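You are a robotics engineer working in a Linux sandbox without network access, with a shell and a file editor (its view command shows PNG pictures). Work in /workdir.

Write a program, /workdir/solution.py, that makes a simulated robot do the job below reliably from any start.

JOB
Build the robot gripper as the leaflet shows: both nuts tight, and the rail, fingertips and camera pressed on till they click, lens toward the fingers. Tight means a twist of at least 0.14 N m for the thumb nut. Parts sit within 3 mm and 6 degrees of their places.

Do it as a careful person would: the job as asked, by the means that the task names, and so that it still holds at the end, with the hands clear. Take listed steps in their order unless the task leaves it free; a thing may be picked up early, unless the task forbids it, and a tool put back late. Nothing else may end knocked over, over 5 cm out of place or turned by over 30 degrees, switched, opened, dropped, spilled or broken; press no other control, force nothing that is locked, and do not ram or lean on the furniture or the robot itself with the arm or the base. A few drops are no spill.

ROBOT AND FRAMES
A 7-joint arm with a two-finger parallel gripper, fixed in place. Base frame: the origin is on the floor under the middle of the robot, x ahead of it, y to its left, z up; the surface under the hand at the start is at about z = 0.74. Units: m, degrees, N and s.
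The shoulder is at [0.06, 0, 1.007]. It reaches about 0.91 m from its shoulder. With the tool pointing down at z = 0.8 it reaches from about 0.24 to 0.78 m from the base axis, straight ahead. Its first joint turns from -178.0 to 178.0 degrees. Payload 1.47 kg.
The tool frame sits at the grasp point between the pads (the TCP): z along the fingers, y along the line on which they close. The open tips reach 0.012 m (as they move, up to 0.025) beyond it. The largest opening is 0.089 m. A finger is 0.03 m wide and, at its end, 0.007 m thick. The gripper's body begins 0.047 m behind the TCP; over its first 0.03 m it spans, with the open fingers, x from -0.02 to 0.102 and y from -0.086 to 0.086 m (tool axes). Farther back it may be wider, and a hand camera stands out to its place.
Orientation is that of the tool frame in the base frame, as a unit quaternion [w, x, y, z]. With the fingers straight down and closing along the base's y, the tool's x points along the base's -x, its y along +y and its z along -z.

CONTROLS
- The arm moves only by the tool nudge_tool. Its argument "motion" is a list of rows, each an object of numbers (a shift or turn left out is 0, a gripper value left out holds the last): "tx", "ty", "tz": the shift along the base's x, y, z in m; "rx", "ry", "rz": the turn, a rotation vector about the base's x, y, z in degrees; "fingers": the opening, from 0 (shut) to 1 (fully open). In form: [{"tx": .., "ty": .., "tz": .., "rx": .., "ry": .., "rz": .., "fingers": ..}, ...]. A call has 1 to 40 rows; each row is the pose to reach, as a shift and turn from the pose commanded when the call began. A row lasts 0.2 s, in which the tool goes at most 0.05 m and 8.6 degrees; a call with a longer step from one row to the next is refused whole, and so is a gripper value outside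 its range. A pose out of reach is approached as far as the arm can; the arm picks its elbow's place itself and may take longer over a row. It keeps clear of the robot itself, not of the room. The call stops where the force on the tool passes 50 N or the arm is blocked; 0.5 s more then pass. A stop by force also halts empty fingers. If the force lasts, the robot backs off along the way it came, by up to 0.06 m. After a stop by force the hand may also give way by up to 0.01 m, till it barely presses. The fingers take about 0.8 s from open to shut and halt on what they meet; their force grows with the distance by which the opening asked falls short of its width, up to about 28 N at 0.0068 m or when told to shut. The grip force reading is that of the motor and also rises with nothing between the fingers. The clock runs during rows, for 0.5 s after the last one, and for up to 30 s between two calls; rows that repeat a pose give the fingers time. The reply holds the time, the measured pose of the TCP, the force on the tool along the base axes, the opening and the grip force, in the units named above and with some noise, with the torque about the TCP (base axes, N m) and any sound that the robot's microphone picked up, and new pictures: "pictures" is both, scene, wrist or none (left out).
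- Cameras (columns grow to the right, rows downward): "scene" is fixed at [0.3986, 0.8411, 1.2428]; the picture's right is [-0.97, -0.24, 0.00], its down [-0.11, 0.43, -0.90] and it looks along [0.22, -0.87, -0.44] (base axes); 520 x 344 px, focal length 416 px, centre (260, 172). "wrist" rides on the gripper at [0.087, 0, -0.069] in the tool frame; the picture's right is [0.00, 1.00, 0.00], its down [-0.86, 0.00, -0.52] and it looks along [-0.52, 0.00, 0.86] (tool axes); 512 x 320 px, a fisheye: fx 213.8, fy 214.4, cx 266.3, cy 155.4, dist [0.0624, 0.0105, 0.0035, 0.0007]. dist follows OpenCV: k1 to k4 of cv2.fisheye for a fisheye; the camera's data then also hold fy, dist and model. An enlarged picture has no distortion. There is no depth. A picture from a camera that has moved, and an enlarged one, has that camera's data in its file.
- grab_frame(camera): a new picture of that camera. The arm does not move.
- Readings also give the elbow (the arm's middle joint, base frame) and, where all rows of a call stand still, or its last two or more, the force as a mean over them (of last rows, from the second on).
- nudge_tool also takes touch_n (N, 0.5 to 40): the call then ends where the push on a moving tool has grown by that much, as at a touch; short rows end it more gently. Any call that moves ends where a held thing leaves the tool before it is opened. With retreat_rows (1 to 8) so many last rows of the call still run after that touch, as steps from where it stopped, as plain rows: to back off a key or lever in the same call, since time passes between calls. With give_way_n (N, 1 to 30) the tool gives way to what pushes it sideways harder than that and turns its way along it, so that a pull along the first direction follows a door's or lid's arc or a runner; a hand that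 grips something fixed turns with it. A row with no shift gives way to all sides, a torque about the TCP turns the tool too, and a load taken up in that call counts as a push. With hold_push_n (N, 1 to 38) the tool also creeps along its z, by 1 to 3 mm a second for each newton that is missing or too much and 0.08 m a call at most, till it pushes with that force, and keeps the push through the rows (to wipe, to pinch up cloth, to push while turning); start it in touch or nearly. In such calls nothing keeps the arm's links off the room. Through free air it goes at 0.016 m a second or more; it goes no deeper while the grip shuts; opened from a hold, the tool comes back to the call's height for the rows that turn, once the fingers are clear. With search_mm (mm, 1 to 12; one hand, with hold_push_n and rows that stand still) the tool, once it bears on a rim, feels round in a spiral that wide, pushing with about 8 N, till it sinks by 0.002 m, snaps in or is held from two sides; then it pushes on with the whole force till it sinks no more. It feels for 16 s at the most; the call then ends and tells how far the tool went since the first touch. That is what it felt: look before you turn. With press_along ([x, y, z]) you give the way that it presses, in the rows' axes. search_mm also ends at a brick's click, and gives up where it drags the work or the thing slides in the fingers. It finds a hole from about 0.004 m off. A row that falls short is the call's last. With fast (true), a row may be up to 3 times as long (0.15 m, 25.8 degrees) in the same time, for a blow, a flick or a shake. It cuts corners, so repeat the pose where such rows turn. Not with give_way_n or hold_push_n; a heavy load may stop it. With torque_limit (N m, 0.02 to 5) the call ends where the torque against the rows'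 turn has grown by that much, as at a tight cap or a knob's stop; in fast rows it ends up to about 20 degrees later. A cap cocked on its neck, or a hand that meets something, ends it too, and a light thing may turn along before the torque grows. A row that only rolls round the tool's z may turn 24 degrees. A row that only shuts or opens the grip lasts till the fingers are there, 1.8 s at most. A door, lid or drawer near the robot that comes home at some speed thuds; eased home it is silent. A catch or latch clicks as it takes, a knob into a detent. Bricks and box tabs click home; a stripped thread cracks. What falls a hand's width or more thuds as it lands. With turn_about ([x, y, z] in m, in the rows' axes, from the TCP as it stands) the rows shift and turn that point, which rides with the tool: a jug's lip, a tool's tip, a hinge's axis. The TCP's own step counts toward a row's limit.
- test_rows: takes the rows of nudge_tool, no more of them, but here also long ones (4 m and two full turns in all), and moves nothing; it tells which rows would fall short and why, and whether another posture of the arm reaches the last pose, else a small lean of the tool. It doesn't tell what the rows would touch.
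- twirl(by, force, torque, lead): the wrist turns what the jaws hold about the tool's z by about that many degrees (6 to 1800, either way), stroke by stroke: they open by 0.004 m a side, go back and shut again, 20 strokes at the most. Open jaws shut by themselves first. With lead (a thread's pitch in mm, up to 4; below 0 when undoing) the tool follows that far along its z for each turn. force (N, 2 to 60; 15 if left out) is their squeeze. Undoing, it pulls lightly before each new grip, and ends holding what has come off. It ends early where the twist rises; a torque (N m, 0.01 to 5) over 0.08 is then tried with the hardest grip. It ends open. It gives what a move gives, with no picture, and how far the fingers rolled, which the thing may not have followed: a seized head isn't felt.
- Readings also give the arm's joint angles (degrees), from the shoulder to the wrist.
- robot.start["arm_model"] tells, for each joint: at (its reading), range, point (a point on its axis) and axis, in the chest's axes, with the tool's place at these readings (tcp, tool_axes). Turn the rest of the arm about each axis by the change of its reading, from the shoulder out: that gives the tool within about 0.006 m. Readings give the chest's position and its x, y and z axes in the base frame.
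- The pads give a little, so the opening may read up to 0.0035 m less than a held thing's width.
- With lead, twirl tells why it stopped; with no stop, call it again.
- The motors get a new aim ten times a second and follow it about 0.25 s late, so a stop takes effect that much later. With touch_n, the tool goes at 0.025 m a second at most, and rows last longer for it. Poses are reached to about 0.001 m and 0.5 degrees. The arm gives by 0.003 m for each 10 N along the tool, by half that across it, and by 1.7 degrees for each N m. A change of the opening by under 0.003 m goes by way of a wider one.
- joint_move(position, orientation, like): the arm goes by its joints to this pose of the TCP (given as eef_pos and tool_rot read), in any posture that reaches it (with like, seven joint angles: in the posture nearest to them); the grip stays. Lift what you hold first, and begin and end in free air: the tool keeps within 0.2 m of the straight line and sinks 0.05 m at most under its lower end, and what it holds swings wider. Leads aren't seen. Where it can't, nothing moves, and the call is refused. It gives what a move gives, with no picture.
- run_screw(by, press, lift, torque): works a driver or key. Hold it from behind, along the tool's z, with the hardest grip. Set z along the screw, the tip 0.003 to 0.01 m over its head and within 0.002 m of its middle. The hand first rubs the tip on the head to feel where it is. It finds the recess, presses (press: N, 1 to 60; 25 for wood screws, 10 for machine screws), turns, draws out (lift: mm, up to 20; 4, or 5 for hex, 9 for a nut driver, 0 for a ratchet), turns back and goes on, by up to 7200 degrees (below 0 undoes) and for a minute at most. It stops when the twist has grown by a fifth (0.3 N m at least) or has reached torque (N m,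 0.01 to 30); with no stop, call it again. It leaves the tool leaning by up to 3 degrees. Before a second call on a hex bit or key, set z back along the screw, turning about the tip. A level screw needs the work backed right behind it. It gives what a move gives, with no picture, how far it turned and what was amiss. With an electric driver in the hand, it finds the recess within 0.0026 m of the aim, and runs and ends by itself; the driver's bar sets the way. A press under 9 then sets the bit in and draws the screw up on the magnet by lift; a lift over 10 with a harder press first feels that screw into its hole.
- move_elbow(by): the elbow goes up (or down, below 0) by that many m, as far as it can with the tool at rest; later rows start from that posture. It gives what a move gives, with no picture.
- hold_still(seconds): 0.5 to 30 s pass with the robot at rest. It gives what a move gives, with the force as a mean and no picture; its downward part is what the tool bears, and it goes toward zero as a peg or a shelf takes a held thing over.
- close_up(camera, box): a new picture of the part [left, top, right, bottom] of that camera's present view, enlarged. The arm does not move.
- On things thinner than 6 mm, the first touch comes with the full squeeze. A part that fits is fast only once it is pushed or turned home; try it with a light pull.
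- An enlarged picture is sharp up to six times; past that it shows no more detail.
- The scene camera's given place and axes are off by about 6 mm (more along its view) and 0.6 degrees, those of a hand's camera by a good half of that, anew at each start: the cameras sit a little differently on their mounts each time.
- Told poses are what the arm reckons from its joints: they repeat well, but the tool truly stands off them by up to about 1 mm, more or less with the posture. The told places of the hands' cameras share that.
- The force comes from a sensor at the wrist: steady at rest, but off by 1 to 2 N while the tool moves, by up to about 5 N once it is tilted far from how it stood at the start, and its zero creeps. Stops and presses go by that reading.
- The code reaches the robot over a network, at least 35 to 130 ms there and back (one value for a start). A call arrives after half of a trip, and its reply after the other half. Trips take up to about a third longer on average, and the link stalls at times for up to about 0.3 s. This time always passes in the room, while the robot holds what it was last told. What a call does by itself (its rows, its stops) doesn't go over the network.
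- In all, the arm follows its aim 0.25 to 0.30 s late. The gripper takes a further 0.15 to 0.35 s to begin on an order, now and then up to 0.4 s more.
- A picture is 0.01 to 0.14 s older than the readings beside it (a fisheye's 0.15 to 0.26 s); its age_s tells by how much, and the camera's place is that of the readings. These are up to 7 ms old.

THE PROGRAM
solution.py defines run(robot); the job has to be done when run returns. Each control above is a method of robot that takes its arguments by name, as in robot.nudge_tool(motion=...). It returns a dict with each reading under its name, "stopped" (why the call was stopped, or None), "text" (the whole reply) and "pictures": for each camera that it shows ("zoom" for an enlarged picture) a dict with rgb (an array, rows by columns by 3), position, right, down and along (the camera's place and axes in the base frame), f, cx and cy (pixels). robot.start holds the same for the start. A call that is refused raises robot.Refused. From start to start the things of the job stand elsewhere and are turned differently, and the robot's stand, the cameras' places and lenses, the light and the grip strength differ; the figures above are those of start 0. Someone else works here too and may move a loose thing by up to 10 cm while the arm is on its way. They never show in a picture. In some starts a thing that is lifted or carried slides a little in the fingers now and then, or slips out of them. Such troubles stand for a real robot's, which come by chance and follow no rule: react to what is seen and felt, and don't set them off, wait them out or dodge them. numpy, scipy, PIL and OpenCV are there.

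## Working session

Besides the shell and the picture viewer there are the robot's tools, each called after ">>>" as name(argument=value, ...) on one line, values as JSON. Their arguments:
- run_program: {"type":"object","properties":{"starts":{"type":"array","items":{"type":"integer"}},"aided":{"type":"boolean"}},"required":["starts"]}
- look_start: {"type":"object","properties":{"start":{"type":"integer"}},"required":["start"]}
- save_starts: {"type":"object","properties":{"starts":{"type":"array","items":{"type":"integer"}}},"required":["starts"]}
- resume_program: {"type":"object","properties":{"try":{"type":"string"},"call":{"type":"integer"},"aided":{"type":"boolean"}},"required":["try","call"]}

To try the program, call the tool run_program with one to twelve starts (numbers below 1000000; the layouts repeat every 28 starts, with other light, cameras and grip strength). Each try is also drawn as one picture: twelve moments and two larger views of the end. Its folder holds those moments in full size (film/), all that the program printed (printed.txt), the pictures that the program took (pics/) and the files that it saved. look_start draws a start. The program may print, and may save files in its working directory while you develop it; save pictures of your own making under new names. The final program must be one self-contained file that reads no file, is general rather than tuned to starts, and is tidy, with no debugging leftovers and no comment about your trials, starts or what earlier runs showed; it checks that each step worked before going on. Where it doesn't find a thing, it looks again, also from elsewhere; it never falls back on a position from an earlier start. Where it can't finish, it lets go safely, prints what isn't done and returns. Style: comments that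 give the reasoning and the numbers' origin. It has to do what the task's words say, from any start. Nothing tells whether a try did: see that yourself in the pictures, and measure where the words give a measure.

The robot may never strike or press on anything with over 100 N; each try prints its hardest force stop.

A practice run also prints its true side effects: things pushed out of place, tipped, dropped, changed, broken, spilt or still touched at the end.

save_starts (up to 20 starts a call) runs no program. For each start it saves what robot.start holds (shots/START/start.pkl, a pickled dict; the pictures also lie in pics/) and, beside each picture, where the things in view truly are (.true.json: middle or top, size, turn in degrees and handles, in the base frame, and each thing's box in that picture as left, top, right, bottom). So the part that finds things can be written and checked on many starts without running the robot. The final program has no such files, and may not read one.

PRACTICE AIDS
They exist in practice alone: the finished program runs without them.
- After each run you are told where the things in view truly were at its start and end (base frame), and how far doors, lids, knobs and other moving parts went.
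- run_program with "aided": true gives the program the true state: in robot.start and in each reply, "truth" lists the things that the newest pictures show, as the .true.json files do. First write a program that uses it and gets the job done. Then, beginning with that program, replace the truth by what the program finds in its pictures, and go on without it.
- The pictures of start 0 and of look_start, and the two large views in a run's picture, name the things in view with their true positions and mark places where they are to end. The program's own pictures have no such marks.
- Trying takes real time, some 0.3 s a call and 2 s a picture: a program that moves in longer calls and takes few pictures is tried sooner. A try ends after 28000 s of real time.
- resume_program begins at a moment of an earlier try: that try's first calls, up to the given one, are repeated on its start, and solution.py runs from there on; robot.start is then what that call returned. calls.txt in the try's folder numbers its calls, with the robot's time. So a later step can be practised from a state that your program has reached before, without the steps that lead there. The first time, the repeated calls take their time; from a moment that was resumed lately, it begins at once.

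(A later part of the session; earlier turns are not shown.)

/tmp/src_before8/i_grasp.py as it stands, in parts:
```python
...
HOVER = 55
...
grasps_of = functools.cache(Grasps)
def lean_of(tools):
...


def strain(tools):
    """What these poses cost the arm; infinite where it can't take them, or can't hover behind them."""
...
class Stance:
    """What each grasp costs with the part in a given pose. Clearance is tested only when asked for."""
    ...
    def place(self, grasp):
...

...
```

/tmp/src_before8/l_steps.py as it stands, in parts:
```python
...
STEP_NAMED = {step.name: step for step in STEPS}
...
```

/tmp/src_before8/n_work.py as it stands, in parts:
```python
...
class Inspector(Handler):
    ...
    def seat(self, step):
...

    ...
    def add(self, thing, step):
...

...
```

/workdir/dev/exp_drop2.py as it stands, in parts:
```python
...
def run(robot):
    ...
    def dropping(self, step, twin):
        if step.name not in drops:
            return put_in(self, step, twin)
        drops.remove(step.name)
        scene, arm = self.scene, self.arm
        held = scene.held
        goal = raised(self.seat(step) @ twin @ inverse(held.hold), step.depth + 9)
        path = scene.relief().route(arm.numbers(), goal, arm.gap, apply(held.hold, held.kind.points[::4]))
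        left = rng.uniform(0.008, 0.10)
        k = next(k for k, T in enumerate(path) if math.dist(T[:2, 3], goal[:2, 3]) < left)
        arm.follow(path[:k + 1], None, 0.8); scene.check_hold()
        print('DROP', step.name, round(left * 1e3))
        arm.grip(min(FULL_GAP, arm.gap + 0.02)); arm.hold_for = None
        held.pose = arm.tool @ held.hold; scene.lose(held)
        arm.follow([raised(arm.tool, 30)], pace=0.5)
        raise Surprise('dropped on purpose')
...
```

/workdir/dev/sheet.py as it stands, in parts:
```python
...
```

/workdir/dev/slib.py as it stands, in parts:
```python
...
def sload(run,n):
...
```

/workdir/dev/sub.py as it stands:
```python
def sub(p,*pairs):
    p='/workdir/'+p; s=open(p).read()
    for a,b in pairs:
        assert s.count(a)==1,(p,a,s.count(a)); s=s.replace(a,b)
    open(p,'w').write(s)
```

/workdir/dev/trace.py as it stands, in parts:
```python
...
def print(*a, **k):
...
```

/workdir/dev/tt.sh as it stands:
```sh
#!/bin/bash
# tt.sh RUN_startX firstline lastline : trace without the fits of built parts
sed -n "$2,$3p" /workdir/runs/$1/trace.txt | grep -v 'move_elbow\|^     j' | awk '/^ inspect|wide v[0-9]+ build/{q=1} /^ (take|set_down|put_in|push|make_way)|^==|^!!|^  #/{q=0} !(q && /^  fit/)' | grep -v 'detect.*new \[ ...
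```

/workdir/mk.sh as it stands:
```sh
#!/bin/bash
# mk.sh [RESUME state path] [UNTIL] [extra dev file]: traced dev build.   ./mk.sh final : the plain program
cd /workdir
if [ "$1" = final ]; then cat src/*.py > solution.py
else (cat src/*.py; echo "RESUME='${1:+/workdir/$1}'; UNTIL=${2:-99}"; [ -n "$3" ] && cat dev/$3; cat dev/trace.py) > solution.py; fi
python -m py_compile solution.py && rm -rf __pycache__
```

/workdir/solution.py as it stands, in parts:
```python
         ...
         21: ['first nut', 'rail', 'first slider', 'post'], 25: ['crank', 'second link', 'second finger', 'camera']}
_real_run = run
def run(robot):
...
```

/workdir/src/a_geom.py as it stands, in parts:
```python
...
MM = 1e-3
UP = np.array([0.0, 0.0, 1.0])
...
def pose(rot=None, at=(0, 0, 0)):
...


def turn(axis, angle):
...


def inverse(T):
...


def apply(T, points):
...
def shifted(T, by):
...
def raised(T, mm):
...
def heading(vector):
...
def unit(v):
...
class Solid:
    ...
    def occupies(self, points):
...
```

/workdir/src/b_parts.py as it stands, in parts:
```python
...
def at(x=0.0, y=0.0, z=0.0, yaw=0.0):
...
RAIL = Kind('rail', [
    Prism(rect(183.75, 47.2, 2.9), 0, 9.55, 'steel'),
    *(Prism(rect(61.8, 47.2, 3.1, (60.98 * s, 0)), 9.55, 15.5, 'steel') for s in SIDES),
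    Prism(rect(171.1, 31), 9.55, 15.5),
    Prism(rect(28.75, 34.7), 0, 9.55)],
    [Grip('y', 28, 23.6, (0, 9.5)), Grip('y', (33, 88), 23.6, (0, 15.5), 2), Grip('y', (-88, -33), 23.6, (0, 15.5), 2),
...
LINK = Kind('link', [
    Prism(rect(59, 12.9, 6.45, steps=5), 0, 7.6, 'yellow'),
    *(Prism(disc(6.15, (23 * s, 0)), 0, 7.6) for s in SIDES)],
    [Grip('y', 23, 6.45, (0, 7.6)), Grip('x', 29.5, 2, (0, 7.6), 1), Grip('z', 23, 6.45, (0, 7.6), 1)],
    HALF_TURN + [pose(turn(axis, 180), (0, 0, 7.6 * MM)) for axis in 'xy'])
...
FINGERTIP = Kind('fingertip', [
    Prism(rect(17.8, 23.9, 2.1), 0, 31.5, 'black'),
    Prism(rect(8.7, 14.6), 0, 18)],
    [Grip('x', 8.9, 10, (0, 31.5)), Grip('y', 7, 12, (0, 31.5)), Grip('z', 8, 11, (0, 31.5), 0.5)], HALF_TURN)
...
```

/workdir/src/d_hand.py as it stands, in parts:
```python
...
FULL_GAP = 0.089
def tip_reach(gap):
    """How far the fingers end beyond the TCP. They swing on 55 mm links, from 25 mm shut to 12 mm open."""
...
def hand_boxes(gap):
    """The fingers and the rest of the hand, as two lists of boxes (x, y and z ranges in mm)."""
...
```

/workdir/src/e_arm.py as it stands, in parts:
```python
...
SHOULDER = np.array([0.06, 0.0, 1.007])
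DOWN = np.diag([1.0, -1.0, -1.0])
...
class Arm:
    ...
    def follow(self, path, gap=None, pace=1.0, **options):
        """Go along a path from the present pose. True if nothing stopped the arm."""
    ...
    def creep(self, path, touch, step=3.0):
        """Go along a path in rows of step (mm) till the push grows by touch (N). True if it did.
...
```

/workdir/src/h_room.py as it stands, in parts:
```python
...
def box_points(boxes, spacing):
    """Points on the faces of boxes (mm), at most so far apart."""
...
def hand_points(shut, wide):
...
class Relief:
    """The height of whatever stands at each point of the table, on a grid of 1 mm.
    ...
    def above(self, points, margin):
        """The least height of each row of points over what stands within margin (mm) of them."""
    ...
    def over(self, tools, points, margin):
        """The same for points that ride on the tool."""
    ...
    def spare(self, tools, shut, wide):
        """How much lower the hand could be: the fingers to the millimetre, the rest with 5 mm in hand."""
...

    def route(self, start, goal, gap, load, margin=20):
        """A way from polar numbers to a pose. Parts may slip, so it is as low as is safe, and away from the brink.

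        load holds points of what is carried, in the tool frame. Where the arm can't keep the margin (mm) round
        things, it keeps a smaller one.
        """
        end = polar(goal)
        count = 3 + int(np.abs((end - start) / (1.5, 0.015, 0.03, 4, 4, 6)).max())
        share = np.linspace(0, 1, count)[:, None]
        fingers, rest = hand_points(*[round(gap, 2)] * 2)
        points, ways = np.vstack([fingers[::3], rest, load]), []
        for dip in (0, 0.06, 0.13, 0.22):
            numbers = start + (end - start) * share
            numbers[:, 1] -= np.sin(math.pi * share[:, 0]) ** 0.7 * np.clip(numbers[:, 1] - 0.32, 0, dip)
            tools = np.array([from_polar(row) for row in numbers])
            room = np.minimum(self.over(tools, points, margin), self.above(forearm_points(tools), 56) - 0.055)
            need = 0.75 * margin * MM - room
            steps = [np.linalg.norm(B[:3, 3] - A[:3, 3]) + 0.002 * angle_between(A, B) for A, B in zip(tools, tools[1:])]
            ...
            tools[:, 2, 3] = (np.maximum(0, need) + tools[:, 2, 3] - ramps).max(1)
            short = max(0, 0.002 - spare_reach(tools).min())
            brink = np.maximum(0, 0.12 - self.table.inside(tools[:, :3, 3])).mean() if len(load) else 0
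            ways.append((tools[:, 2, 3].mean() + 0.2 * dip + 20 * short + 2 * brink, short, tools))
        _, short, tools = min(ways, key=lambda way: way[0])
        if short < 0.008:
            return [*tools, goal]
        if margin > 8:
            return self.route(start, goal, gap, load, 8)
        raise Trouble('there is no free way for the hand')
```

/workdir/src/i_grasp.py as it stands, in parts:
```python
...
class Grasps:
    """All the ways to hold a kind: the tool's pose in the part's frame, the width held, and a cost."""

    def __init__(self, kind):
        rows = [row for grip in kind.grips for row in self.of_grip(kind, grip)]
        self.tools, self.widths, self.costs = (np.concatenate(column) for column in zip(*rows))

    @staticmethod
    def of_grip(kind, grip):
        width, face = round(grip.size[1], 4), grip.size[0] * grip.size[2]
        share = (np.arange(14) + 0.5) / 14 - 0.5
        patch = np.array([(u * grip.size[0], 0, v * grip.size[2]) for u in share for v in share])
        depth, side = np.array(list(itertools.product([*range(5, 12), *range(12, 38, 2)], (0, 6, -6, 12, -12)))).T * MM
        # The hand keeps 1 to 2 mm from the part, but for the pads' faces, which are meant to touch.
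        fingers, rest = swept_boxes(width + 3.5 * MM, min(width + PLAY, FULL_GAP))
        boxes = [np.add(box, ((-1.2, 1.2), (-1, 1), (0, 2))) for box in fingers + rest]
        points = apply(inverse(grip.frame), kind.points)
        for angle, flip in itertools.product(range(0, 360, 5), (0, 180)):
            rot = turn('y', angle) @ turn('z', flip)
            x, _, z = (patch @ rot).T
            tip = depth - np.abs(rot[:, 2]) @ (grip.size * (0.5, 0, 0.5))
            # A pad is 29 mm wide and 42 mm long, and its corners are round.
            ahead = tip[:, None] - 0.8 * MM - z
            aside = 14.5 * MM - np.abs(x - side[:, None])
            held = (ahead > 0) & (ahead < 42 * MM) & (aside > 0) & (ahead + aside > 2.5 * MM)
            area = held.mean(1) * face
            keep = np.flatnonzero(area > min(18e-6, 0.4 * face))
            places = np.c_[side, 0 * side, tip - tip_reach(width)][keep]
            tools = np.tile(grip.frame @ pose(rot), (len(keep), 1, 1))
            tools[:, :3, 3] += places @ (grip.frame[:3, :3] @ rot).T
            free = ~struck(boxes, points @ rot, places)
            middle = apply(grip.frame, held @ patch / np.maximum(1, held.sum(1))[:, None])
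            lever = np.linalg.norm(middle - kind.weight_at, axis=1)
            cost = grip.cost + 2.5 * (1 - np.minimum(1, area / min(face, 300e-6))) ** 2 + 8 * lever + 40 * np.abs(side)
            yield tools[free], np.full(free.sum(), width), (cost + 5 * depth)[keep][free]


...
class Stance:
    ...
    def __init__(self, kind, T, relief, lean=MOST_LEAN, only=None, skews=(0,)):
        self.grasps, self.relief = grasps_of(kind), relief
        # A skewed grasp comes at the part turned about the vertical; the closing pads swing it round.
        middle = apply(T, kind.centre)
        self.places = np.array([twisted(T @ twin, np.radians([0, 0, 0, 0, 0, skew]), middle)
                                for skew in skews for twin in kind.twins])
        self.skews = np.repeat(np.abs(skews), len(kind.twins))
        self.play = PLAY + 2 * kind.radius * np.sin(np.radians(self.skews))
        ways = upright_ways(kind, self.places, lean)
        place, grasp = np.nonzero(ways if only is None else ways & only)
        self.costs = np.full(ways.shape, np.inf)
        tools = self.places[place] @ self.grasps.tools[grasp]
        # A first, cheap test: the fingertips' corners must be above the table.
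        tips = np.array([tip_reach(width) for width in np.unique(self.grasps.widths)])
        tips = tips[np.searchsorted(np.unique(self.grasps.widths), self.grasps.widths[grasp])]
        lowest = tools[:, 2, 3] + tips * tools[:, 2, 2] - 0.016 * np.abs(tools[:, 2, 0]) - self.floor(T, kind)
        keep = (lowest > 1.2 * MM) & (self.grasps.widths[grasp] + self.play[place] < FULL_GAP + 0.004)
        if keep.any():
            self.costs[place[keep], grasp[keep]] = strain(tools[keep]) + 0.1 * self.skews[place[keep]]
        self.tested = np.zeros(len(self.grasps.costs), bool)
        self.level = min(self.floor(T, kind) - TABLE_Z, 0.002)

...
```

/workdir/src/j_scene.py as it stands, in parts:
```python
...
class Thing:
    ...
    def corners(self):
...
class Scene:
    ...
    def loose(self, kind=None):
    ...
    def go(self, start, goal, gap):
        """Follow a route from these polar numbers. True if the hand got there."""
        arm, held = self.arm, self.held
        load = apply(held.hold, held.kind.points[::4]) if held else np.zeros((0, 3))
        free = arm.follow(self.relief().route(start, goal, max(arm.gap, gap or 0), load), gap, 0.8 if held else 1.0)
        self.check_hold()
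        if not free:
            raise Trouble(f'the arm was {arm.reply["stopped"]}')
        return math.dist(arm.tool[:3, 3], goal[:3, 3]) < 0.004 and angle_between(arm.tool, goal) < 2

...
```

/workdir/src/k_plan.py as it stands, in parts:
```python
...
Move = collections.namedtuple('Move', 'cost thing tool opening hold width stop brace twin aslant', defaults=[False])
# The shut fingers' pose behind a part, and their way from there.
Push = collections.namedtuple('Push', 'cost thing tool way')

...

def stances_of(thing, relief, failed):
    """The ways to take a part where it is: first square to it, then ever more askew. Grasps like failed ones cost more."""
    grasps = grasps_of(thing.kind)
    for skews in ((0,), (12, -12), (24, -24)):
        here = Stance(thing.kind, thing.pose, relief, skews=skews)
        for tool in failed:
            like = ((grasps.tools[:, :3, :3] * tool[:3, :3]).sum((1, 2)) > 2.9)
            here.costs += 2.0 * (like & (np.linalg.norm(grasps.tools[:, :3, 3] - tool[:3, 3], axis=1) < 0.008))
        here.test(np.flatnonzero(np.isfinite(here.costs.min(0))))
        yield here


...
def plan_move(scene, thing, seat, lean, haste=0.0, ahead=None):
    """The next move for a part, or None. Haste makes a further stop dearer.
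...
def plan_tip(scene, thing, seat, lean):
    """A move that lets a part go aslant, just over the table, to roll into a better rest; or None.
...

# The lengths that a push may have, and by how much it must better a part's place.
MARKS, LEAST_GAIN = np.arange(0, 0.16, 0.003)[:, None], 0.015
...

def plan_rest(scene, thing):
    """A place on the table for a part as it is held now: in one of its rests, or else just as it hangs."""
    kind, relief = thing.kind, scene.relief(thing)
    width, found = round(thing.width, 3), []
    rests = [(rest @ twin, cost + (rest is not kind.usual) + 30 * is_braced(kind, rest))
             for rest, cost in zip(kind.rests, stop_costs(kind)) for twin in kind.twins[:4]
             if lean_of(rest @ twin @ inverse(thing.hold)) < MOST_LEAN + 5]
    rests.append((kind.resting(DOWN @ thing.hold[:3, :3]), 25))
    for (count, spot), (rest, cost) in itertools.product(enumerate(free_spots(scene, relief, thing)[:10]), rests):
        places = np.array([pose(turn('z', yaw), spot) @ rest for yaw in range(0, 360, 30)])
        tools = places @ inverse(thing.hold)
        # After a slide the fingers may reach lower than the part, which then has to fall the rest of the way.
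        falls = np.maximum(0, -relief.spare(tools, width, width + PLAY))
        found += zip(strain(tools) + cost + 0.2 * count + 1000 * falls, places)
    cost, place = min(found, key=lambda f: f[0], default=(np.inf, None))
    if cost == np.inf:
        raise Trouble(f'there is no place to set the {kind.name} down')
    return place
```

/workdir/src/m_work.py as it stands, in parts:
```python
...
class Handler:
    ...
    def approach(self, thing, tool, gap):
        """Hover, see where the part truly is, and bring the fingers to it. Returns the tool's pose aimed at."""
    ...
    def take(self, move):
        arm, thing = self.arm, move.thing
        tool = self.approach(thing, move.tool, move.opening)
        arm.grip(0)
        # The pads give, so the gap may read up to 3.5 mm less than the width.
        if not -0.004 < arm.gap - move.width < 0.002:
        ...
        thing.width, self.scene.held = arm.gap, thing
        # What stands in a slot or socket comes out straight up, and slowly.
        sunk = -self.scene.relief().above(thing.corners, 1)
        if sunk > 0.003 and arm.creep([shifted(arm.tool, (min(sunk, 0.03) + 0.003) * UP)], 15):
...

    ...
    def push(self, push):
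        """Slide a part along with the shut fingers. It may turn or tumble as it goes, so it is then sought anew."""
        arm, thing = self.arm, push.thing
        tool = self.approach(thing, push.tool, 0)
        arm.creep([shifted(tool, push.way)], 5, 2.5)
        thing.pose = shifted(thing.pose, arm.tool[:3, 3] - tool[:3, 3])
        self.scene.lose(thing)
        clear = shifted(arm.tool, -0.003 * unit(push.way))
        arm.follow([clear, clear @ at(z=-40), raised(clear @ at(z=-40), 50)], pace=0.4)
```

```bash
cd /workdir && cp -r src /tmp/src_before9 && cd dev && python - <<'EOF'
from sub import sub
sub('src/h_room.py',
("""    def route(self, start, goal, gap, load, margin=20):""", """    def route(self, start, goal, gaps, load, margin=20):"""),
("""        load holds points of what is carried, in the tool frame. Where the arm can't keep the margin (mm) round
        things, it keeps a smaller one.
""", """        The fingers may be anywhere between their gaps, and load holds points of what they carry, in the tool frame.
        Where the arm can't keep the margin (mm) round things, it keeps a smaller one.
"""),
("hand_points(*[round(gap, 2)] * 2)", "hand_points(*np.sort(gaps).round(2))"),
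("self.route(start, goal, gap, load, 8)", "self.route(start, goal, gaps, load, 8)"))
sub('src/j_scene.py',
("""        free = arm.follow(self.relief().route(start, goal, max(arm.gap, gap or 0), load), gap, 0.8 if held else 1.0)
""", """        path = self.relief().route(start, goal, (arm.gap, arm.gap if gap is None else gap), load)
        free = arm.follow(path, gap, 0.8 if held else 1.0)
"""))
sub('src/i_grasp.py',
('''    """All the ways to hold a kind: the tool's pose in the part's frame, the width held, and a cost."""''',
 '''    """All the ways to hold a kind: the tool's pose in the part's frame, the width held, the pads' overlap, and a cost."""'''),
("self.tools, self.widths, self.costs = (", "self.tools, self.widths, self.overlaps, self.costs = ("),
("""            yield tools[free], np.full(free.sum(), width), (cost + 5 * depth)[keep][free]
""", """            overlap = 14.5 * MM + x.max() - np.abs(side)
            yield tools[free], np.full(free.sum(), width), overlap[keep][free], (cost + 5 * depth)[keep][free]
"""),
("""        keep = (lowest > 1.2 * MM) & (self.grasps.widths[grasp] + self.play[place] < FULL_GAP + 0.004)
""", """        keep = (lowest > 1.2 * MM) & (self.grasps.widths[grasp] + self.play[place] < FULL_GAP + 0.004)
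        # A skew takes each face aside, and it must not miss its pad.
        keep &= self.grasps.widths[grasp] * np.radians(0.75 * self.skews[place]) < self.grasps.overlaps[grasp]
"""))
s=open('/workdir/src/k_plan.py').read()
a=s.index("# The lengths that a push may have"); b=s.index("def plan_rest")
s=s[:a]+'''# The lengths by which a part may be slid, and by how much a push must better its place.
MARKS, LEAST_GAIN = np.arange(0, 0.16, 0.003)[:, None], 0.015


def sliding_ways(scene, thing):
    """The directions in which a part could slide, each with the shifts that it can have before it runs into something."""
    body = apply(thing.pose, thing.kind.points[::3]) + 0.002 * UP
    others = [other for other in scene.things if other is not thing and math.dist(other.middle, thing.middle) < 0.45]
    for angle in heading(thing.middle - SHOULDER) + np.arange(0, 360, 15):
        shifts = MARKS * turn('z', angle)[:, 0]
        inside = sum(other.kind.occupies(apply(inverse(other.pose), body + shifts[:, None])).sum(1) for other in others)
        # It may touch something at first.
        yield shifts[:np.argmin(np.r_[inside <= inside[0], False])]


def way_out(scene, thing):
    """The least shift that takes a held part 8 mm clear of all that is taller. Lifted, it might catch under that."""
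    relief, width = scene.relief(), round(thing.width, 3)
    lid = apply(thing.pose, thing.kind.points[::3]) * (1, 1, 0) + (thing.corners[:, 2].max() + 0.002) * UP
    found = []
    for shifts in sliding_ways(scene, thing) if relief.above(lid, 8) < 0 else ():
        tools = np.array([raised(shifted(scene.arm.tool, shift), 2) for shift in shifts[:20]])
        free = np.cumprod(relief.spare(tools, width, width) > 0)
        found += list(shifts[np.flatnonzero(free * (relief.above(lid + shifts[:20, None], 8) > 0))])
    return min(found, key=np.linalg.norm, default=None)


def push_ways(scene, thing, relief):
    """The directions in which a part could be pushed, each with what its place would gain at the marks along it."""
    body = apply(thing.pose, thing.kind.points[::3])
    fixed = np.vstack([apply(other.pose, other.kind.points[::3]) for other in scene.things if other not in scene.loose()])
    fixed = KDTree(fixed[fixed[:, 2] > body[:, 2].min() + 0.008, :2])
    for shifts in sliding_ways(scene, thing):
        places = thing.middle + shifts
        # With the tool upright the arm reaches 0.72 m from its shoulder; to 0.65 m is near enough.
        badness = np.maximum(0, np.linalg.norm((places - SHOULDER)[:, :2], axis=1) - 0.65)
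        badness += np.maximum(0, 0.06 - fixed.query(places[:, :2])[0]) + np.maximum(0, 0.08 - scene.table.inside(places))
        heights = relief.above(body + shifts[:, None], 8)
        gains = (badness[0] - badness)[:np.argmin(np.r_[heights > min(0, heights[0]) - 0.002, False])]
        if gains.max() > LEAST_GAIN:
            yield unit(shifts[1]), gains


def push_stances(scene, thing, relief):
    """Free poses of the shut hand that have its lowest edge in a part or on it, at its middle or toward an end.

    Each comes with its cost, and with whether it is on the part.
    """
    weight, floor = apply(thing.pose, thing.kind.weight_at), thing.corners[:, 2].min()
    end = max(thing.corners - weight, key=lambda arm: math.hypot(*arm[:2]))
    own = Relief([(thing.kind, thing.pose)], scene.table)
    rots = np.array([turn('z', heading(weight - SHOULDER) + yaw) @ turn('y', -lean) @ turn('z', spin) @ DOWN
                     for yaw, lean in itertools.product(range(0, 360, 15), (0, 15, 30, 38, 46, 54))
                     for spin in ((0, 90, 180, -90) if lean else (0,))])
    lowest = np.c_[np.sign(rots[:, 2, :2].round(3)) * (-0.016, -0.007), np.full(len(rots), tip_reach(0))]
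    for share, height in itertools.product((0, 0.8, -0.8), (floor + 0.0025, weight[2] + 0.002, None)):
        point = np.r_[(weight + share * end)[:2], height or floor]
        tools = np.array([pose(rot, point - rot @ edge) for rot, edge in zip(rots, lowest)])
        if height is None:
            tools[:, 2, 3] -= own.spare(tools, 0, 0)
        # To drag by friction is the last resort.
        costs = strain(tools) + 3 * np.abs(rots[:, 2, 1]) + (abs(share) + 100 * (height - floor) if height else 12)
        free = np.isfinite(costs) & (relief.spare(tools, 0, 0) > MM)
        yield from ((cost, tool, height is None) for cost, tool in zip(costs[free], tools[free]))


def behind(thing, tool, way):
    """The shut hand's pose, drawn back against the way till it is clear of the part; None if it would then miss it."""
    fingers = apply(tool, box_points([np.add(box, [(-2, 2), (-2, 2), (0, -1.5)]) for box in hand_boxes(0)[0]], 3))
    touched = thing.kind.occupies(apply(inverse(thing.pose), fingers - (MARKS[:40] * way)[:, None])).any(1)
    return shifted(tool, -MARKS[touched.argmin()] * way) if touched[0] and not touched.all() else None


def plan_push(scene, thing):
    """A push with the shut fingers, behind a part, in its hole or on it, that brings it nearer or into the open; or None."""
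    relief, best = scene.relief(thing), Push(np.inf, thing, None, None, False)
    options = [(cost - 60 * gains.max(), tool, on_top, way, gains) for (cost, tool, on_top), (way, gains)
               in itertools.product(push_stances(scene, thing, relief), push_ways(scene, thing, relief))]
    options.sort(key=lambda option: option[0])
    for hope, tool, on_top, way, gains in options[:5000] + [option for option in options[5000:] if option[2]][:500]:
        if hope > best.cost:
            break
        tool = raised(tool, 3) if on_top else behind(thing, tool, way)
        if tool is not None and relief.spare(np.array([tool, tool @ at(z=-HOVER)]), 0, 0).min() > MM:
            tools = np.array([raised(shifted(tool, step), -4 * on_top) for step in MARKS[:len(gains)] * way])
            gained = gains * np.cumprod(np.isfinite(strain(tools)) & (relief.spare(tools, 0, 0) > MM))
            cost = hope + 60 * (gains.max() - gained.max())
            if gained.max() > LEAST_GAIN and cost < best.cost:
                best = Push(cost, thing, tool, MARKS[gained.argmax()] * way, on_top)
    return best if best.cost < np.inf else None


'''+s[b:]
s=s.replace('''# The shut fingers' pose behind a part, and their way from there.
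Push = collections.namedtuple('Push', 'cost thing tool way')''','''# The shut fingers' pose behind a part or just over it, their way from there, and whether they are to bear on it.
Push = collections.namedtuple('Push', 'cost thing tool way on_top')''')
open('/workdir/src/k_plan.py','w').write(s)
sub('src/m_work.py',
("""        # What stands in a slot or socket comes out straight up, and slowly.
""", """        aside = way_out(self.scene, thing)
        if aside is not None:
            arm.creep([raised(arm.tool, 2), raised(shifted(arm.tool, aside), 2)], 5, 2)
        # What stands in a slot or socket comes out straight up, and slowly.
"""),
("""        arm.creep([shifted(tool, push.way)], 5, 2.5)
""", """        if push.on_top:
            # The arm gives 0.3 mm a newton, so 1.5 mm past the touch it bears with about 5 N.
            arm.creep([raised(tool, -8)], 2, 0.6)
            tool = raised(arm.tool, -1.5)
            arm.follow([tool], pace=0.05)
        arm.creep([shifted(tool, push.way)], 10 if push.on_top else 5, 2.5)
"""),
("""        clear = shifted(arm.tool, -0.003 * unit(push.way))
""", """        clear = raised(arm.tool, 3) if push.on_top else shifted(arm.tool, -0.003 * unit(push.way))
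"""))
sub('dev/exp_drop2.py',("goal, arm.gap, apply","goal, (arm.gap, arm.gap), apply"))
EOF
cat > t_push9.py <<'EOF'
from slib import *
import time
b=sload('020_start25',185); s=b.scene; link=s.loose(LINK)[0]
t=time.time(); p=plan_push(s,link); print(time.time()-t, p and (p.cost, p.tool[:3,3], lean_of(p.tool), p.way, p.on_top), link.middle)
b=sload('020_start25',161); s=b.scene; link=s.loose(LINK)[0]; st=STEP_NAMED['second link']
m=plan_move(s,link,b.seat(st),st.lean); print('move',m and (m.cost,m.width,m.opening))
m=plan_tip(s,link,b.seat(st),st.lean); print('tip',m and (m.cost,m.width,m.opening,inverse(m.hold)[:3,3]))
t=time.time(); p=plan_push(s,link); print(time.time()-t, p and (p.cost, p.tool[:3,3], lean_of(p.tool), p.way, p.on_top), link.middle)
b=sload('020_start24',72); s=b.scene; r=s.loose(RAIL)[0]
t=time.time(); p=plan_push(s,r); print(time.time()-t, p and (p.cost, p.tool[:3,3], lean_of(p.tool), p.way, p.on_top), r.middle)
b=sload('020_start14',421); s=b.scene; r=s.loose(FINGERTIP)[0]; st=STEP_NAMED['second fingertip']
m=plan_move(s,r,b.seat(st),st.lean,2); s.arm.tool=m.tool; r.hold=m.hold; r.width=m.width; s.held=r
t=time.time(); print(way_out(s,r), time.time()-t, r.middle)
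EOF
python t_push9.py
```

```text
0.6839675903320312 (np.float64(10.499731470013796), array([ 0.48, -0.05,  0.8 ]), np.float64(14.999999999999996), array([ 0.07, -0.01,  0.  ]), True) [ 0.46 -0.06  0.76]
move None
tip None
1.4501540660858154 (np.float64(7.056818376606223), array([0.47, 0.01, 0.8 ]), np.float64(54.0), array([ 0.02, -0.12,  0.  ]), False) [ 0.46 -0.04  0.79]
0.6946258544921875 (np.float64(1.4173823512382953), array([0.78, 0.46, 0.78]), np.float64(46.0), array([-0.06, -0.05,  0.  ]), False) [0.74 0.52 0.75]
[-0.   -0.01  0.  ] 0.23351430892944336 [ 0.5  -0.    0.76]
```

```bash
cd /workdir/dev && python - <<'EOF'
from sub import sub
sub('src/k_plan.py',
('''    """The shut hand's pose, drawn back against the way till it is clear of the part; None if it would then miss it."""
''','''    """The shut hand's pose, drawn back against the way till it is clear of the part; None unless it meets it in 15 mm."""
'''),
("""    touched = thing.kind.occupies(apply(inverse(thing.pose), fingers - (MARKS[:40] * way)[:, None])).any(1)
    return shifted(tool, -MARKS[touched.argmin()] * way) if touched[0] and not touched.all() else None
""","""    shifts = (0.015 - MARKS[:45]) * way
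    touched = thing.kind.occupies(apply(inverse(thing.pose), fingers + shifts[:, None])).any(1)
    back = touched[5:].argmin()
    return shifted(tool, shifts[5 + back]) if touched[back:5 + back].any() and not touched[5 + back] else None
"""))
EOF
python t_push9.py; cd .. && ./mk.sh runs/020_start25/state185.pkl 10 && sed -i 's/^_run = run$/Builder.steps_left = lambda self: [s for s in STEPS[:10] if s.name not in self.built and s.kind is not NUT]\n_run = run/; /^if UNTIL < 99/d' solution.py
```

```text
0.7202808856964111 (np.float64(10.499731470013796), array([ 0.48, -0.05,  0.8 ]), np.float64(14.999999999999996), array([ 0.07, -0.01,  0.  ]), True) [ 0.46 -0.06  0.76]
move None
tip None
1.598093032836914 (np.float64(7.056818376606223), array([0.47, 0.01, 0.8 ]), np.float64(54.0), array([ 0.02, -0.12,  0.  ]), False) [ 0.46 -0.04  0.79]
0.6253042221069336 (np.float64(0.6616467018586549), array([0.73, 0.52, 0.77]), np.float64(46.0), array([-0.06, -0.05,  0.  ]), False) [0.74 0.52 0.75]
[-0.   -0.01  0.  ] 0.24553132057189941 [ 0.5  -0.    0.76]
```

>>> resume_program(try="020_start25", call=185)

```text
start 25: the program ran to its end; ended at 694 s after 136 calls; force stops 0; side effects: none; picture: runs/021_start25/film.png
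truly, at the start (base frame, m): mounting foot middle [0.422, -0.028, 0.755], turned 91.0 degrees; palm housing middle [0.47, 0.189, 0.758], turned 38.0 degrees; servo motor middle [0.76, 0.358, 0.767], turned 150.0 degrees; servo crank middle [0.663, 0.326, 0.75], turned 138.0 degrees; finger slider middle [0.386, -0.223, 0.754], turned 144.0 degrees; drive link middle [0.638, -0.309, 0.744], turned -172.0 degrees; gripper finger middle [0.612, -0.138, 0.75], turned -164.0 degrees; finger slider middle [0.593, -0.06, 0.754], turned -175.0 degrees; drive link middle [0.776, -0.384, 0.744], turned 157.0 degrees; gripper finger middle [0.546, -0.381, 0.75], turned -26.0 degrees; camera post middle [0.747, -0.296, 0.791], turned -93.0 degrees; thumb nut middle [0.638, 0.138, 0.747], turned 56.0 degrees; thumb nut middle [0.7, 0.052, 0.747], turned -55.0 degrees; slide rail middle [0.737, 0.189, 0.748], turned 79.0 degrees; rubber fingertip middle [0.495, -0.193, 0.756], turned 75.0 degrees; rubber fingertip middle [0.549, -0.19, 0.756], turned -102.0 degrees
truly, at the end (base frame, m): mounting foot middle [0.422, -0.028, 0.755], turned 91.0 degrees; palm housing middle [0.437, -0.027, 0.774], turned -89.0 degrees; servo motor middle [0.422, -0.027, 0.789], turned 91.0 degrees; servo crank middle [0.422, -0.027, 0.813], turned 90.0 degrees; finger slider middle [0.423, -0.088, 0.816], turned -89.0 degrees; drive link middle [0.436, -0.05, 0.816], turned -101.0 degrees; gripper finger middle [0.612, -0.138, 0.75], turned -164.0 degrees; finger slider middle [0.421, 0.034, 0.816], turned 91.0 degrees; drive link middle [0.577, -0.002, 0.744], turned -30.0 degrees; gripper finger middle [0.546, -0.381, 0.75], turned -26.0 degrees; camera post middle [0.747, -0.296,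 0.791], turned -93.0 degrees; thumb nut middle [0.638, 0.138, 0.747], turned 56.0 degrees; thumb nut middle [0.7, 0.052, 0.747], turned -55.0 degrees; slide rail middle [0.422, -0.027, 0.8], turned -89.0 degrees; rubber fingertip middle [0.495, -0.193, 0.756], turned 75.0 degrees; rubber fingertip middle [0.549, -0.19, 0.756], turned -102.0 degrees
At the second link: the fingers stopped short of the link.
At the second link: the fingers stopped short of the link.
At the second link: the fingers stopped short of the link.
At the second link: the fingers stopped short of the link.
At the second link: the fingers stopped short of the link.
At the second link: the fingers stopped short of the link.
At the second link: the fingers stopped short of the link.
At the second link: the fingers stopped short of the link.
At the second link: the fingers stopped short of the link.
At the second link: the fingers stopped short of the link.
At the second link: the fingers stopped short of the link.
At the second link: the fingers stopped short of the link.
At the second link: the fingers stopped short of the link.
Not done: second link, the last look.
```

```bash
cd /workdir; dev/tt.sh 021_start25 1 110 | grep -v 'f1.00 ->' | head -60
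```

```text
== second link try 0 (call 185) cpu 1
 make_way second link link
 push link lean15 pull[74.28 -10.38 0]
 #186 t382 6r d[87.8 -5.6 -54.3] f0.00 -> went[87.9 -5.1 -54] z848.6 F[0 0.1 0] gap0.0
 wide v1 link: share 0.98 n125 d[1 -0.5 1.4] r[0.2 -0.8 -0.3]
 #188 t385 14r d[-1.2 -14.7 -51.5] touch_n=4 -> went[-1.2 -14.8 -49.2] z799.4 F[0.1 -0.2 0.3] gap0.0 STOP row 14: touch
 #189 t386 1r d[0 0 0] f0.00 -> went[0.1 0.1 0] z799.4 F[0 -0.3 -0.1] gap0.0
 #190 t387 3r d[1.1 8.6 33.9] -> went[0.7 9.3 33.9] z833.3 F[-0.1 -0.1 -0.2] gap0.0
!! At the second link: the fingers stopped short of the link. (call 190)
 inspect all
 wide v2 build: share 0.90 n1204 d[-0.1 -0.2 0.4] r[0 0 0]
== second link try 1 (call 192) cpu 10
 make_way second link link
 push link lean0 pull[74.28 -10.36 0]
 #193 t400 6r d[87.5 -19.4 -51.5] f0.00 -> went[87.5 -19.4 -51.6] z850.9 F[0.1 -0.1 -0.2] gap0.0
 wide v3 link: share 0.95 n110 d[-0.6 -0.1 -0.7] r[-0.7 1.1 0.3]
 #195 t404 15r d[-0.2 0.3 -56.1] touch_n=4 -> went[-0.2 0 -53.3] z797.6 F[0 -0.2 0.7] gap0.0 STOP row 15: touch
 #196 t404 1r d[0 0 0] f0.00 -> went[0 0 0] z797.6 F[-0.2 -0.2 0.3] gap0.0
 #197 t406 3r d[0.4 0.6 35] -> went[0.8 0.9 35.3] z832.9 F[0 -0.1 -0.3] gap0.0
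!! At the second link: the fingers stopped short of the link. (call 197)
 inspect all
 wide v4 build: share 0.90 n1196 d[0 0.6 0.3] r[0 0 0.1]
== second link try 2 (call 199) cpu 19
 make_way second link link
 push link lean15 pull[74.27 -10.44 0]
 #200 t420 6r d[82.2 -20.4 -52.9] f0.00 -> went[82.3 -21.3 -53.6] z849.1 F[0.2 -0.2 -0.1] gap0.0
 wide v5 link: share 0.94 n56 d[0.3 -0.4 1] r[1.3 -1.5 0.1]
 #202 t423 14r d[14.1 0.6 -51.2] touch_n=4 -> went[14.2 1.4 -51.3] z797.8 F[0.1 -0.1 -0.2] gap0.0
 #203 t427 14r d[0 -0.1 -7.8] touch_n=2 -> went[0 -0.4 -5.7] z792.1 F[0.2 0 0.8] gap0.0 STOP row 14: touch
 #204 t428 1r d[0 0 -1.5] -> went[0.4 0 -0.3] z791.8 F[1 0.5 2.2] gap0.0
 #205 t434 30r d[74.2 -10.4 -0.3] touch_n=10 -> went[73.4 -10.2 -1.5] z790.3 F[0 -0.3 -0.2] gap0.0
 #206 t436 6r d[-11.1 -2.2 91.2] -> went[-10.8 -2.6 91.7] z882.0 F[-0.1 -0.2 -0.2] gap0.0
 detect(1 scans): new ['link r0.41 z760 up[0 0 1]']; missing []
 examine link reach 0.04 v7-10: share 0.88 at [465.47 -57.07 759.73] up [0 0 1] flat
== second link try 3 (call 216) cpu 36
 make_way second link link
 push link lean15 pull[65.36 -9.2 0]
 #217 t471 24r d[62.8 12.1 -70.3] f0.00 -> went[63 12.3 -70.6] z847.4 F[0 -0.1 -0.2] gap0.0
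 wide v11 link: share 1.00 n125 d[1.1 -0.1 0] r[0 0 0.1]
 #219 t475 14r d[-15.3 -2.2 -53.1] touch_n=4 -> went[-14.6 -2.3 -49.9] z797.5 F[-0.2 -0.4 0.6] gap0.0 STOP row 14: touch
 #220 t476 1r d[0 0 0] f0.00 -> went[0.1 0.1 0] z797.5 F[0.2 -0.4 0.1] gap0.0
 #221 t477 3r d[9 1.2 33.8] -> went[8.9 1.3 33.3] z830.8 F[-0.1 -0.1 0] gap0.0
!! At the second link: the fingers stopped short of the link. (call 221)
 inspect all
 wide v12 build: share 0.90 n1201 d[0.1 0.3 0.4] r[0 0 0]
== second link try 4 (call 223) cpu 42
 make_way second link link
 push link lean15 pull[65.34 -9.28 0]
 #224 t485 6r d[98.1 -19 -55.2] f0.00 -> went[99 -18.5 -55.3] z847.3 F[0.3 -0.3 0] gap0.0
 wide v13 link: share 1.00 n125 d[-0.5 0.2 0] r[0 0 0]
 #226 t489 14r d[-13.8 -1.7 -53.1] touch_n=4 -> went[-13.3 -1.6 -49.8] z797.5 F[-0.1 -0.3 0.4] gap0.0 STOP row 14: touch
 #227 t490 1r d[0 0 0] f0.00 -> went[0 0 0] z797.5 F[0 -0.3 0.1] gap0.0
 #228 t491 3r d[9 1.1 33.8] -> went[9.1 0.8 33.6] z831.1 F[0.2 0.2 -0.2] gap0.0
!! At the second link: the fingers stopped short of the link. (call 228)
 inspect all
 wide v14 build: share 0.90 n1210 d[0 -0.1 0.4] r[0 0 -0]
== second link try 5 (call 230) cpu 46
 make_way second link link
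 push link lean15 pull[65.35 -9.26 0]
 #231 t499 6r d[98.4 -18.7 -55.2] f0.00 -> went[98.1 -18.8 -55.3] z847.2 F[-0.1 -0.1 0] gap0.0
```

```bash
cd /workdir && grep -E '^==|push|STOP|touch_n=10|examine|take' runs/021_start25/trace.txt | sed -E 's/ +/ /g; s/\[ /[/g' | cut -c1-150 | tail -36; python dev/sheet.py 021_start25 1 3 5 7 11 13 15 17
```

```text
 #226 t489 14r d[-13.8 -1.7 -53.1] touch_n=4 -> went[-13.3 -1.6 -49.8] z797.5 F[-0.1 -0.3 0.4] gap0.0 STOP row 14: touch
== second link try 5 (call 230) cpu 46
 push link lean15 pull[65.35 -9.26 0. ]
 #233 t503 14r d[-14.5 -1.6 -53.1] touch_n=4 -> went[-12.9 -1.4 -49.8] z797.4 F[-0.1 -0.3 0.5] gap0.0 STOP row 14: touch
== second link try 6 (call 237) cpu 51
 push link lean15 pull[65.34 -9.28 0. ]
 #240 t516 14r d[-14. -1.8 -53.2] touch_n=4 -> went[-13.8 -1.9 -50. ] z797.6 F[-0.2 -0.1 0.7] gap0.0 STOP row 14: touch
== second link try 7 (call 244) cpu 55
 push link lean15 pull[65.34 -9.28 0. ]
 #247 t529 14r d[-13.1 -1.8 -52.9] touch_n=4 -> went[-12.2 -1.4 -49.3] z797.4 F[0. -0.2 0.5] gap0.0 STOP row 14: touch
== second link try 8 (call 251) cpu 59
 push link lean15 pull[65.35 -9.26 0. ]
 #254 t544 14r d[-14.9 -1.6 -53.1] touch_n=4 -> went[-13.9 -1.4 -50.1] z797.4 F[0.2 -0.2 0.1] gap0.0 STOP row 14: touch
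== second link try 9 (call 258) cpu 65
 push link lean15 pull[65.34 -9.28 0. ]
 #261 t558 14r d[-14.6 -1.6 -53.2] touch_n=4 -> went[-13.9 -1.5 -50.3] z797.4 F[-0.1 -0.1 0.5] gap0.0 STOP row 14: touch
== second link try 10 (call 265) cpu 69
 push link lean15 pull[65.34 -9.28 0. ]
 #268 t572 14r d[-14.2 -1.7 -53.1] touch_n=4 -> went[-13.3 -1.8 -49.8] z797.5 F[-0.2 -0.5 0.5] gap0.0 STOP row 14: touch
== second link try 11 (call 272) cpu 74
 push link lean15 pull[65.35 -9.26 0. ]
 #275 t586 14r d[-14. -1.6 -53.2] touch_n=4 -> went[-13.3 -1.5 -50.5] z797.4 F[-0.2 -0.2 0.4] gap0.0 STOP row 14: touch
== second link try 12 (call 279) cpu 79
 push link lean15 pull[65.35 -9.27 0. ]
 #282 t600 14r d[-14.6 -1.6 -53.3] touch_n=4 -> went[-14. -1.3 -50.6] z797.4 F[-0.1 0. 0.1] gap0.0 STOP row 14: touch
== second link try 13 (call 286) cpu 84
 push link lean15 pull[65.34 -9.28 0. ]
 #289 t614 14r d[-13.6 -1.4 -53. ] touch_n=4 -> went[-13. -0.8 -49.7] z797.4 F[-0.5 -0.1 0.3] gap0.0 STOP row 14: touch
== second link try 14 (call 293) cpu 88
 push link lean15 pull[65.35 -9.22 0. ]
 #297 t631 14r d[-0.1 -0. -8. ] touch_n=2 -> went[0. 0. -7.] z787.3 F[1.2 -0.1 0.3] gap0.0 STOP row 14: touch
 #299 t638 27r d[65.4 -9.1 -0.3] touch_n=10 -> went[65.2 -9.7 -1.5] z785.4 F[0. 0.1 -0.6] gap0.0
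 examine link reach 0.04 v35-38: share 0.93 at [499.3 -69.79 746.45] up [0. -1. 0.] flat
== second link try 15 (call 310) cpu 99
 take link cost12.5 w59 lean0 tcp[-0. 18.24 -8.2 ]
 #317 t687 19r d[-0. 0. -10.9] touch_n=2 -> went[-0.2 0. -3.9] z767.0 F[-0.2 0.1 0. ] gap58.8 STOP row 9: touch
```

View /tmp/a.png

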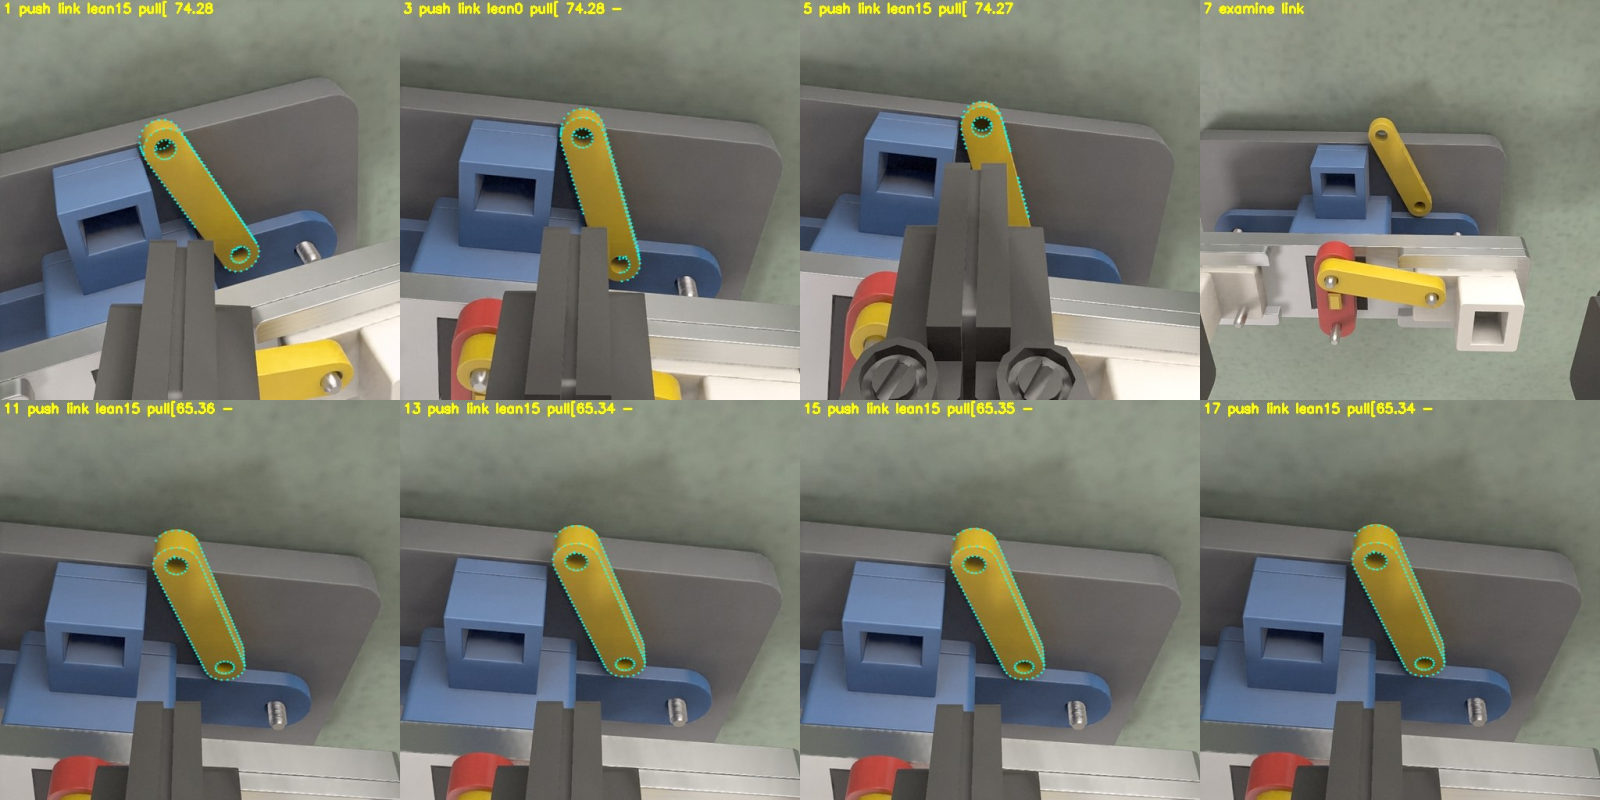

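```bash
cd /workdir/dev && python - <<'EOF'
from sub import sub
sub('src/k_plan.py',
('''def stances_of(thing, relief, failed):
    """The ways to take a part where it is: first square to it, then ever more askew. Grasps like failed ones cost more."""
    grasps = grasps_of(thing.kind)
    for skews in ((0,), (12, -12), (24, -24)):
        here = Stance(thing.kind, thing.pose, relief, skews=skews)
        for tool in failed:
            like = ((grasps.tools[:, :3, :3] * tool[:3, :3]).sum((1, 2)) > 2.9)
            here.costs += 2.0 * (like & (np.linalg.norm(grasps.tools[:, :3, 3] - tool[:3, 3], axis=1) < 0.008))
''','''def misgivings(tools, failed):
    """What these poses of the tool, in a part's frame, cost more for being within 18 degrees and 8 mm of failed ones."""
    return sum(2.0 * ((tools[:, :3, :3] * tool[:3, :3]).sum((1, 2)) > 2.9)
               * (np.linalg.norm(tools[:, :3, 3] - tool[:3, 3], axis=1) < 0.008) for tool in failed)


def stances_of(thing, relief, failed):
    """The ways to take a part where it is: first square to it, then ever more askew."""
    for skews in ((0,), (12, -12), (24, -24)):
        here = Stance(thing.kind, thing.pose, relief, skews=skews)
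        here.costs += misgivings(here.grasps.tools, failed)
'''),
("""        free = np.isfinite(costs) & (relief.spare(tools, 0, 0) > MM)
""","""        costs += 1.5 * (relief.over(tools, hand_points(0, 0)[0], 8) < 0)
        free = np.isfinite(costs) & (relief.spare(tools, 0, 0) > MM)
"""),
("""            cost = hope + 60 * (gains.max() - gained.max())
""","""            cost = hope + 60 * (gains.max() - gained.max())
            cost += np.sum(misgivings(inverse(thing.pose) @ tool[None], scene.failed[thing.kind]))
"""))
sub('src/m_work.py',
("""        tool = self.approach(thing, push.tool, 0)
""","""        # Should the part need another push, this one wasn't good enough.
        self.scene.failed[thing.kind].append(inverse(thing.pose) @ push.tool)
        tool = self.approach(thing, push.tool, 0)
"""),
("""            arm.creep([raised(tool, -8)], 2, 0.6)
            tool = raised(arm.tool, -1.5)""","""            arm.creep([raised(tool, -11)], 2, 0.6)
            tool = raised(arm.tool, -1.5)"""))
EOF
python t_push9.py; cat t_plan.py | head -50; for s in 6 20 24 3 11; do python t_plan.py $s 2>&1 | tail -3 | cut -c1-400; done
```

```text
0.7948765754699707 (np.float64(11.999731470013796), array([ 0.48, -0.05,  0.8 ]), np.float64(14.999999999999996), array([ 0.07, -0.01,  0.  ]), True) [ 0.46 -0.06  0.76]
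move None
tip None
1.6010231971740723 (np.float64(8.556818376606223), array([0.47, 0.01, 0.8 ]), np.float64(54.0), array([ 0.02, -0.12,  0.  ]), False) [ 0.46 -0.04  0.79]
0.7305276393890381 (np.float64(0.6616467018586549), array([0.73, 0.52, 0.77]), np.float64(46.0), array([-0.06, -0.05,  0.  ]), False) [0.74 0.52 0.75]
[-0.   -0.01  0.  ] 0.23714494705200195 [ 0.5  -0.    0.76]
from t_bad import *
def scene2(s):
    sc,real=scene_of(s)
    if real:
        L,V=views_of(s); g=green_of(V); scans=[Scan(v,g,FULL_GAP) for v in V]
        sc.things=[Thing(LEAFLET,T) for T in leaflet_places(scans)]; sc.detect(scans,False)
    return sc
def show(T):
    n=polar(T); return 'r%.2f L%2.0f roll%4.0f'%(n[1],lean_of(T),n[5])
class Dry(Builder):
    def __init__(self,sc): self.scene=sc; self.built={}; self.out=[]; sc.search=lambda:None
    def take(self,m):
        self.m=m
        if verbose: print('  ',m.thing.kind.name,'cost %.1f'%m.cost,'w%.0f'%(m.width*1e3),'pick',show(m.tool),'tcp',inverse(m.hold)[:3,3]*1e3,'stop %s %s'%(show(m.stop@inverse(m.hold)),m.stop[2,:3]) if m.stop is not None else '')
    def set_down(self,p,brace=None,look=True):
        m=self.m; m.thing.pose=p; m.thing.staged=True; self.out.append(m.thing.kind.name+('S' if m.opening>m.width+PLAY+1e-4 else '')+('|' if brace is not None else '^' if p[2,2]>.99 and m.thing.kind in(FINGER,POST) else '>'))
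    def screw(self,st): pass
    def let_go(self): pass
    def inspect(self,*a,**k): pass
    def put_in(self,st,twin):
        t=self.m.thing; t.pose=self.seat(st); L=lean_of(t.pose@twin@inverse(self.m.hold))
        self.out.append('%s%s'%(st.kind.name[0].upper(),'%.0f'%L if L>6 else ''))
    def push(self,d):
        d.thing.pose=shifted(d.thing.pose,d.way-.005*unit(d.way)); self.out.append('PUSH-%s(%.0f veer%.0f %s)'%(d.thing.kind.name,np.linalg.norm(d.way)*1e3,(heading(d.way)-heading(d.thing.middle-SHOULDER))%360-180,show(d.tool)))
verbose=os.environ.get('V')
if __name__=='__main__':
  for s in map(int,sys.argv[1:]):
    sc=scene2(s); t0=time.time(); b=Dry(sc); b.find_missing(None)
    for st in STEPS:
        if not [t for t in sc.loose() if t.kind is st.kind]:
            th=Thing(st.kind,b.seat(st)); sc.things.append(th); th.built=True; b.built[st.name]=th; continue
        for tries in range(8):
            try: b.advance(st,tries)
            except Trouble as e: b.out.append('!!'+str(e)); break
            if st.name in b.built: break
        if st.name not in b.built: b.out.append('FAIL'); break
    print(s,'%.0fs'%(time.time()-t0),' '.join(b.out),flush=True)
6 30s H N nut> N servo> S PUSH-rail(99 veer-17 r0.82 L30 roll  -0) R C S S10 L L F35 finger> F50 F F post| P C
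20 29s H N nut> N S PUSH-rail(159 veer-18 r0.82 L30 roll  -0) R C S S L link> L finger> F35 finger> F50 F F post| P
24 27s H10 N N servo> S PUSH-rail(75 veer0 r0.85 L46 roll  15) rail> R C S S10 L L finger| F F35 F F P
3 26s H N N S R C S S L L finger> F35 finger> F50 F F P C
11 30s H N nut> N S R C S S L post> link> L F45 finger> F50 F F post| P C
```

```bash
cd /workdir && ./mk.sh
```

```text
(no output)
```

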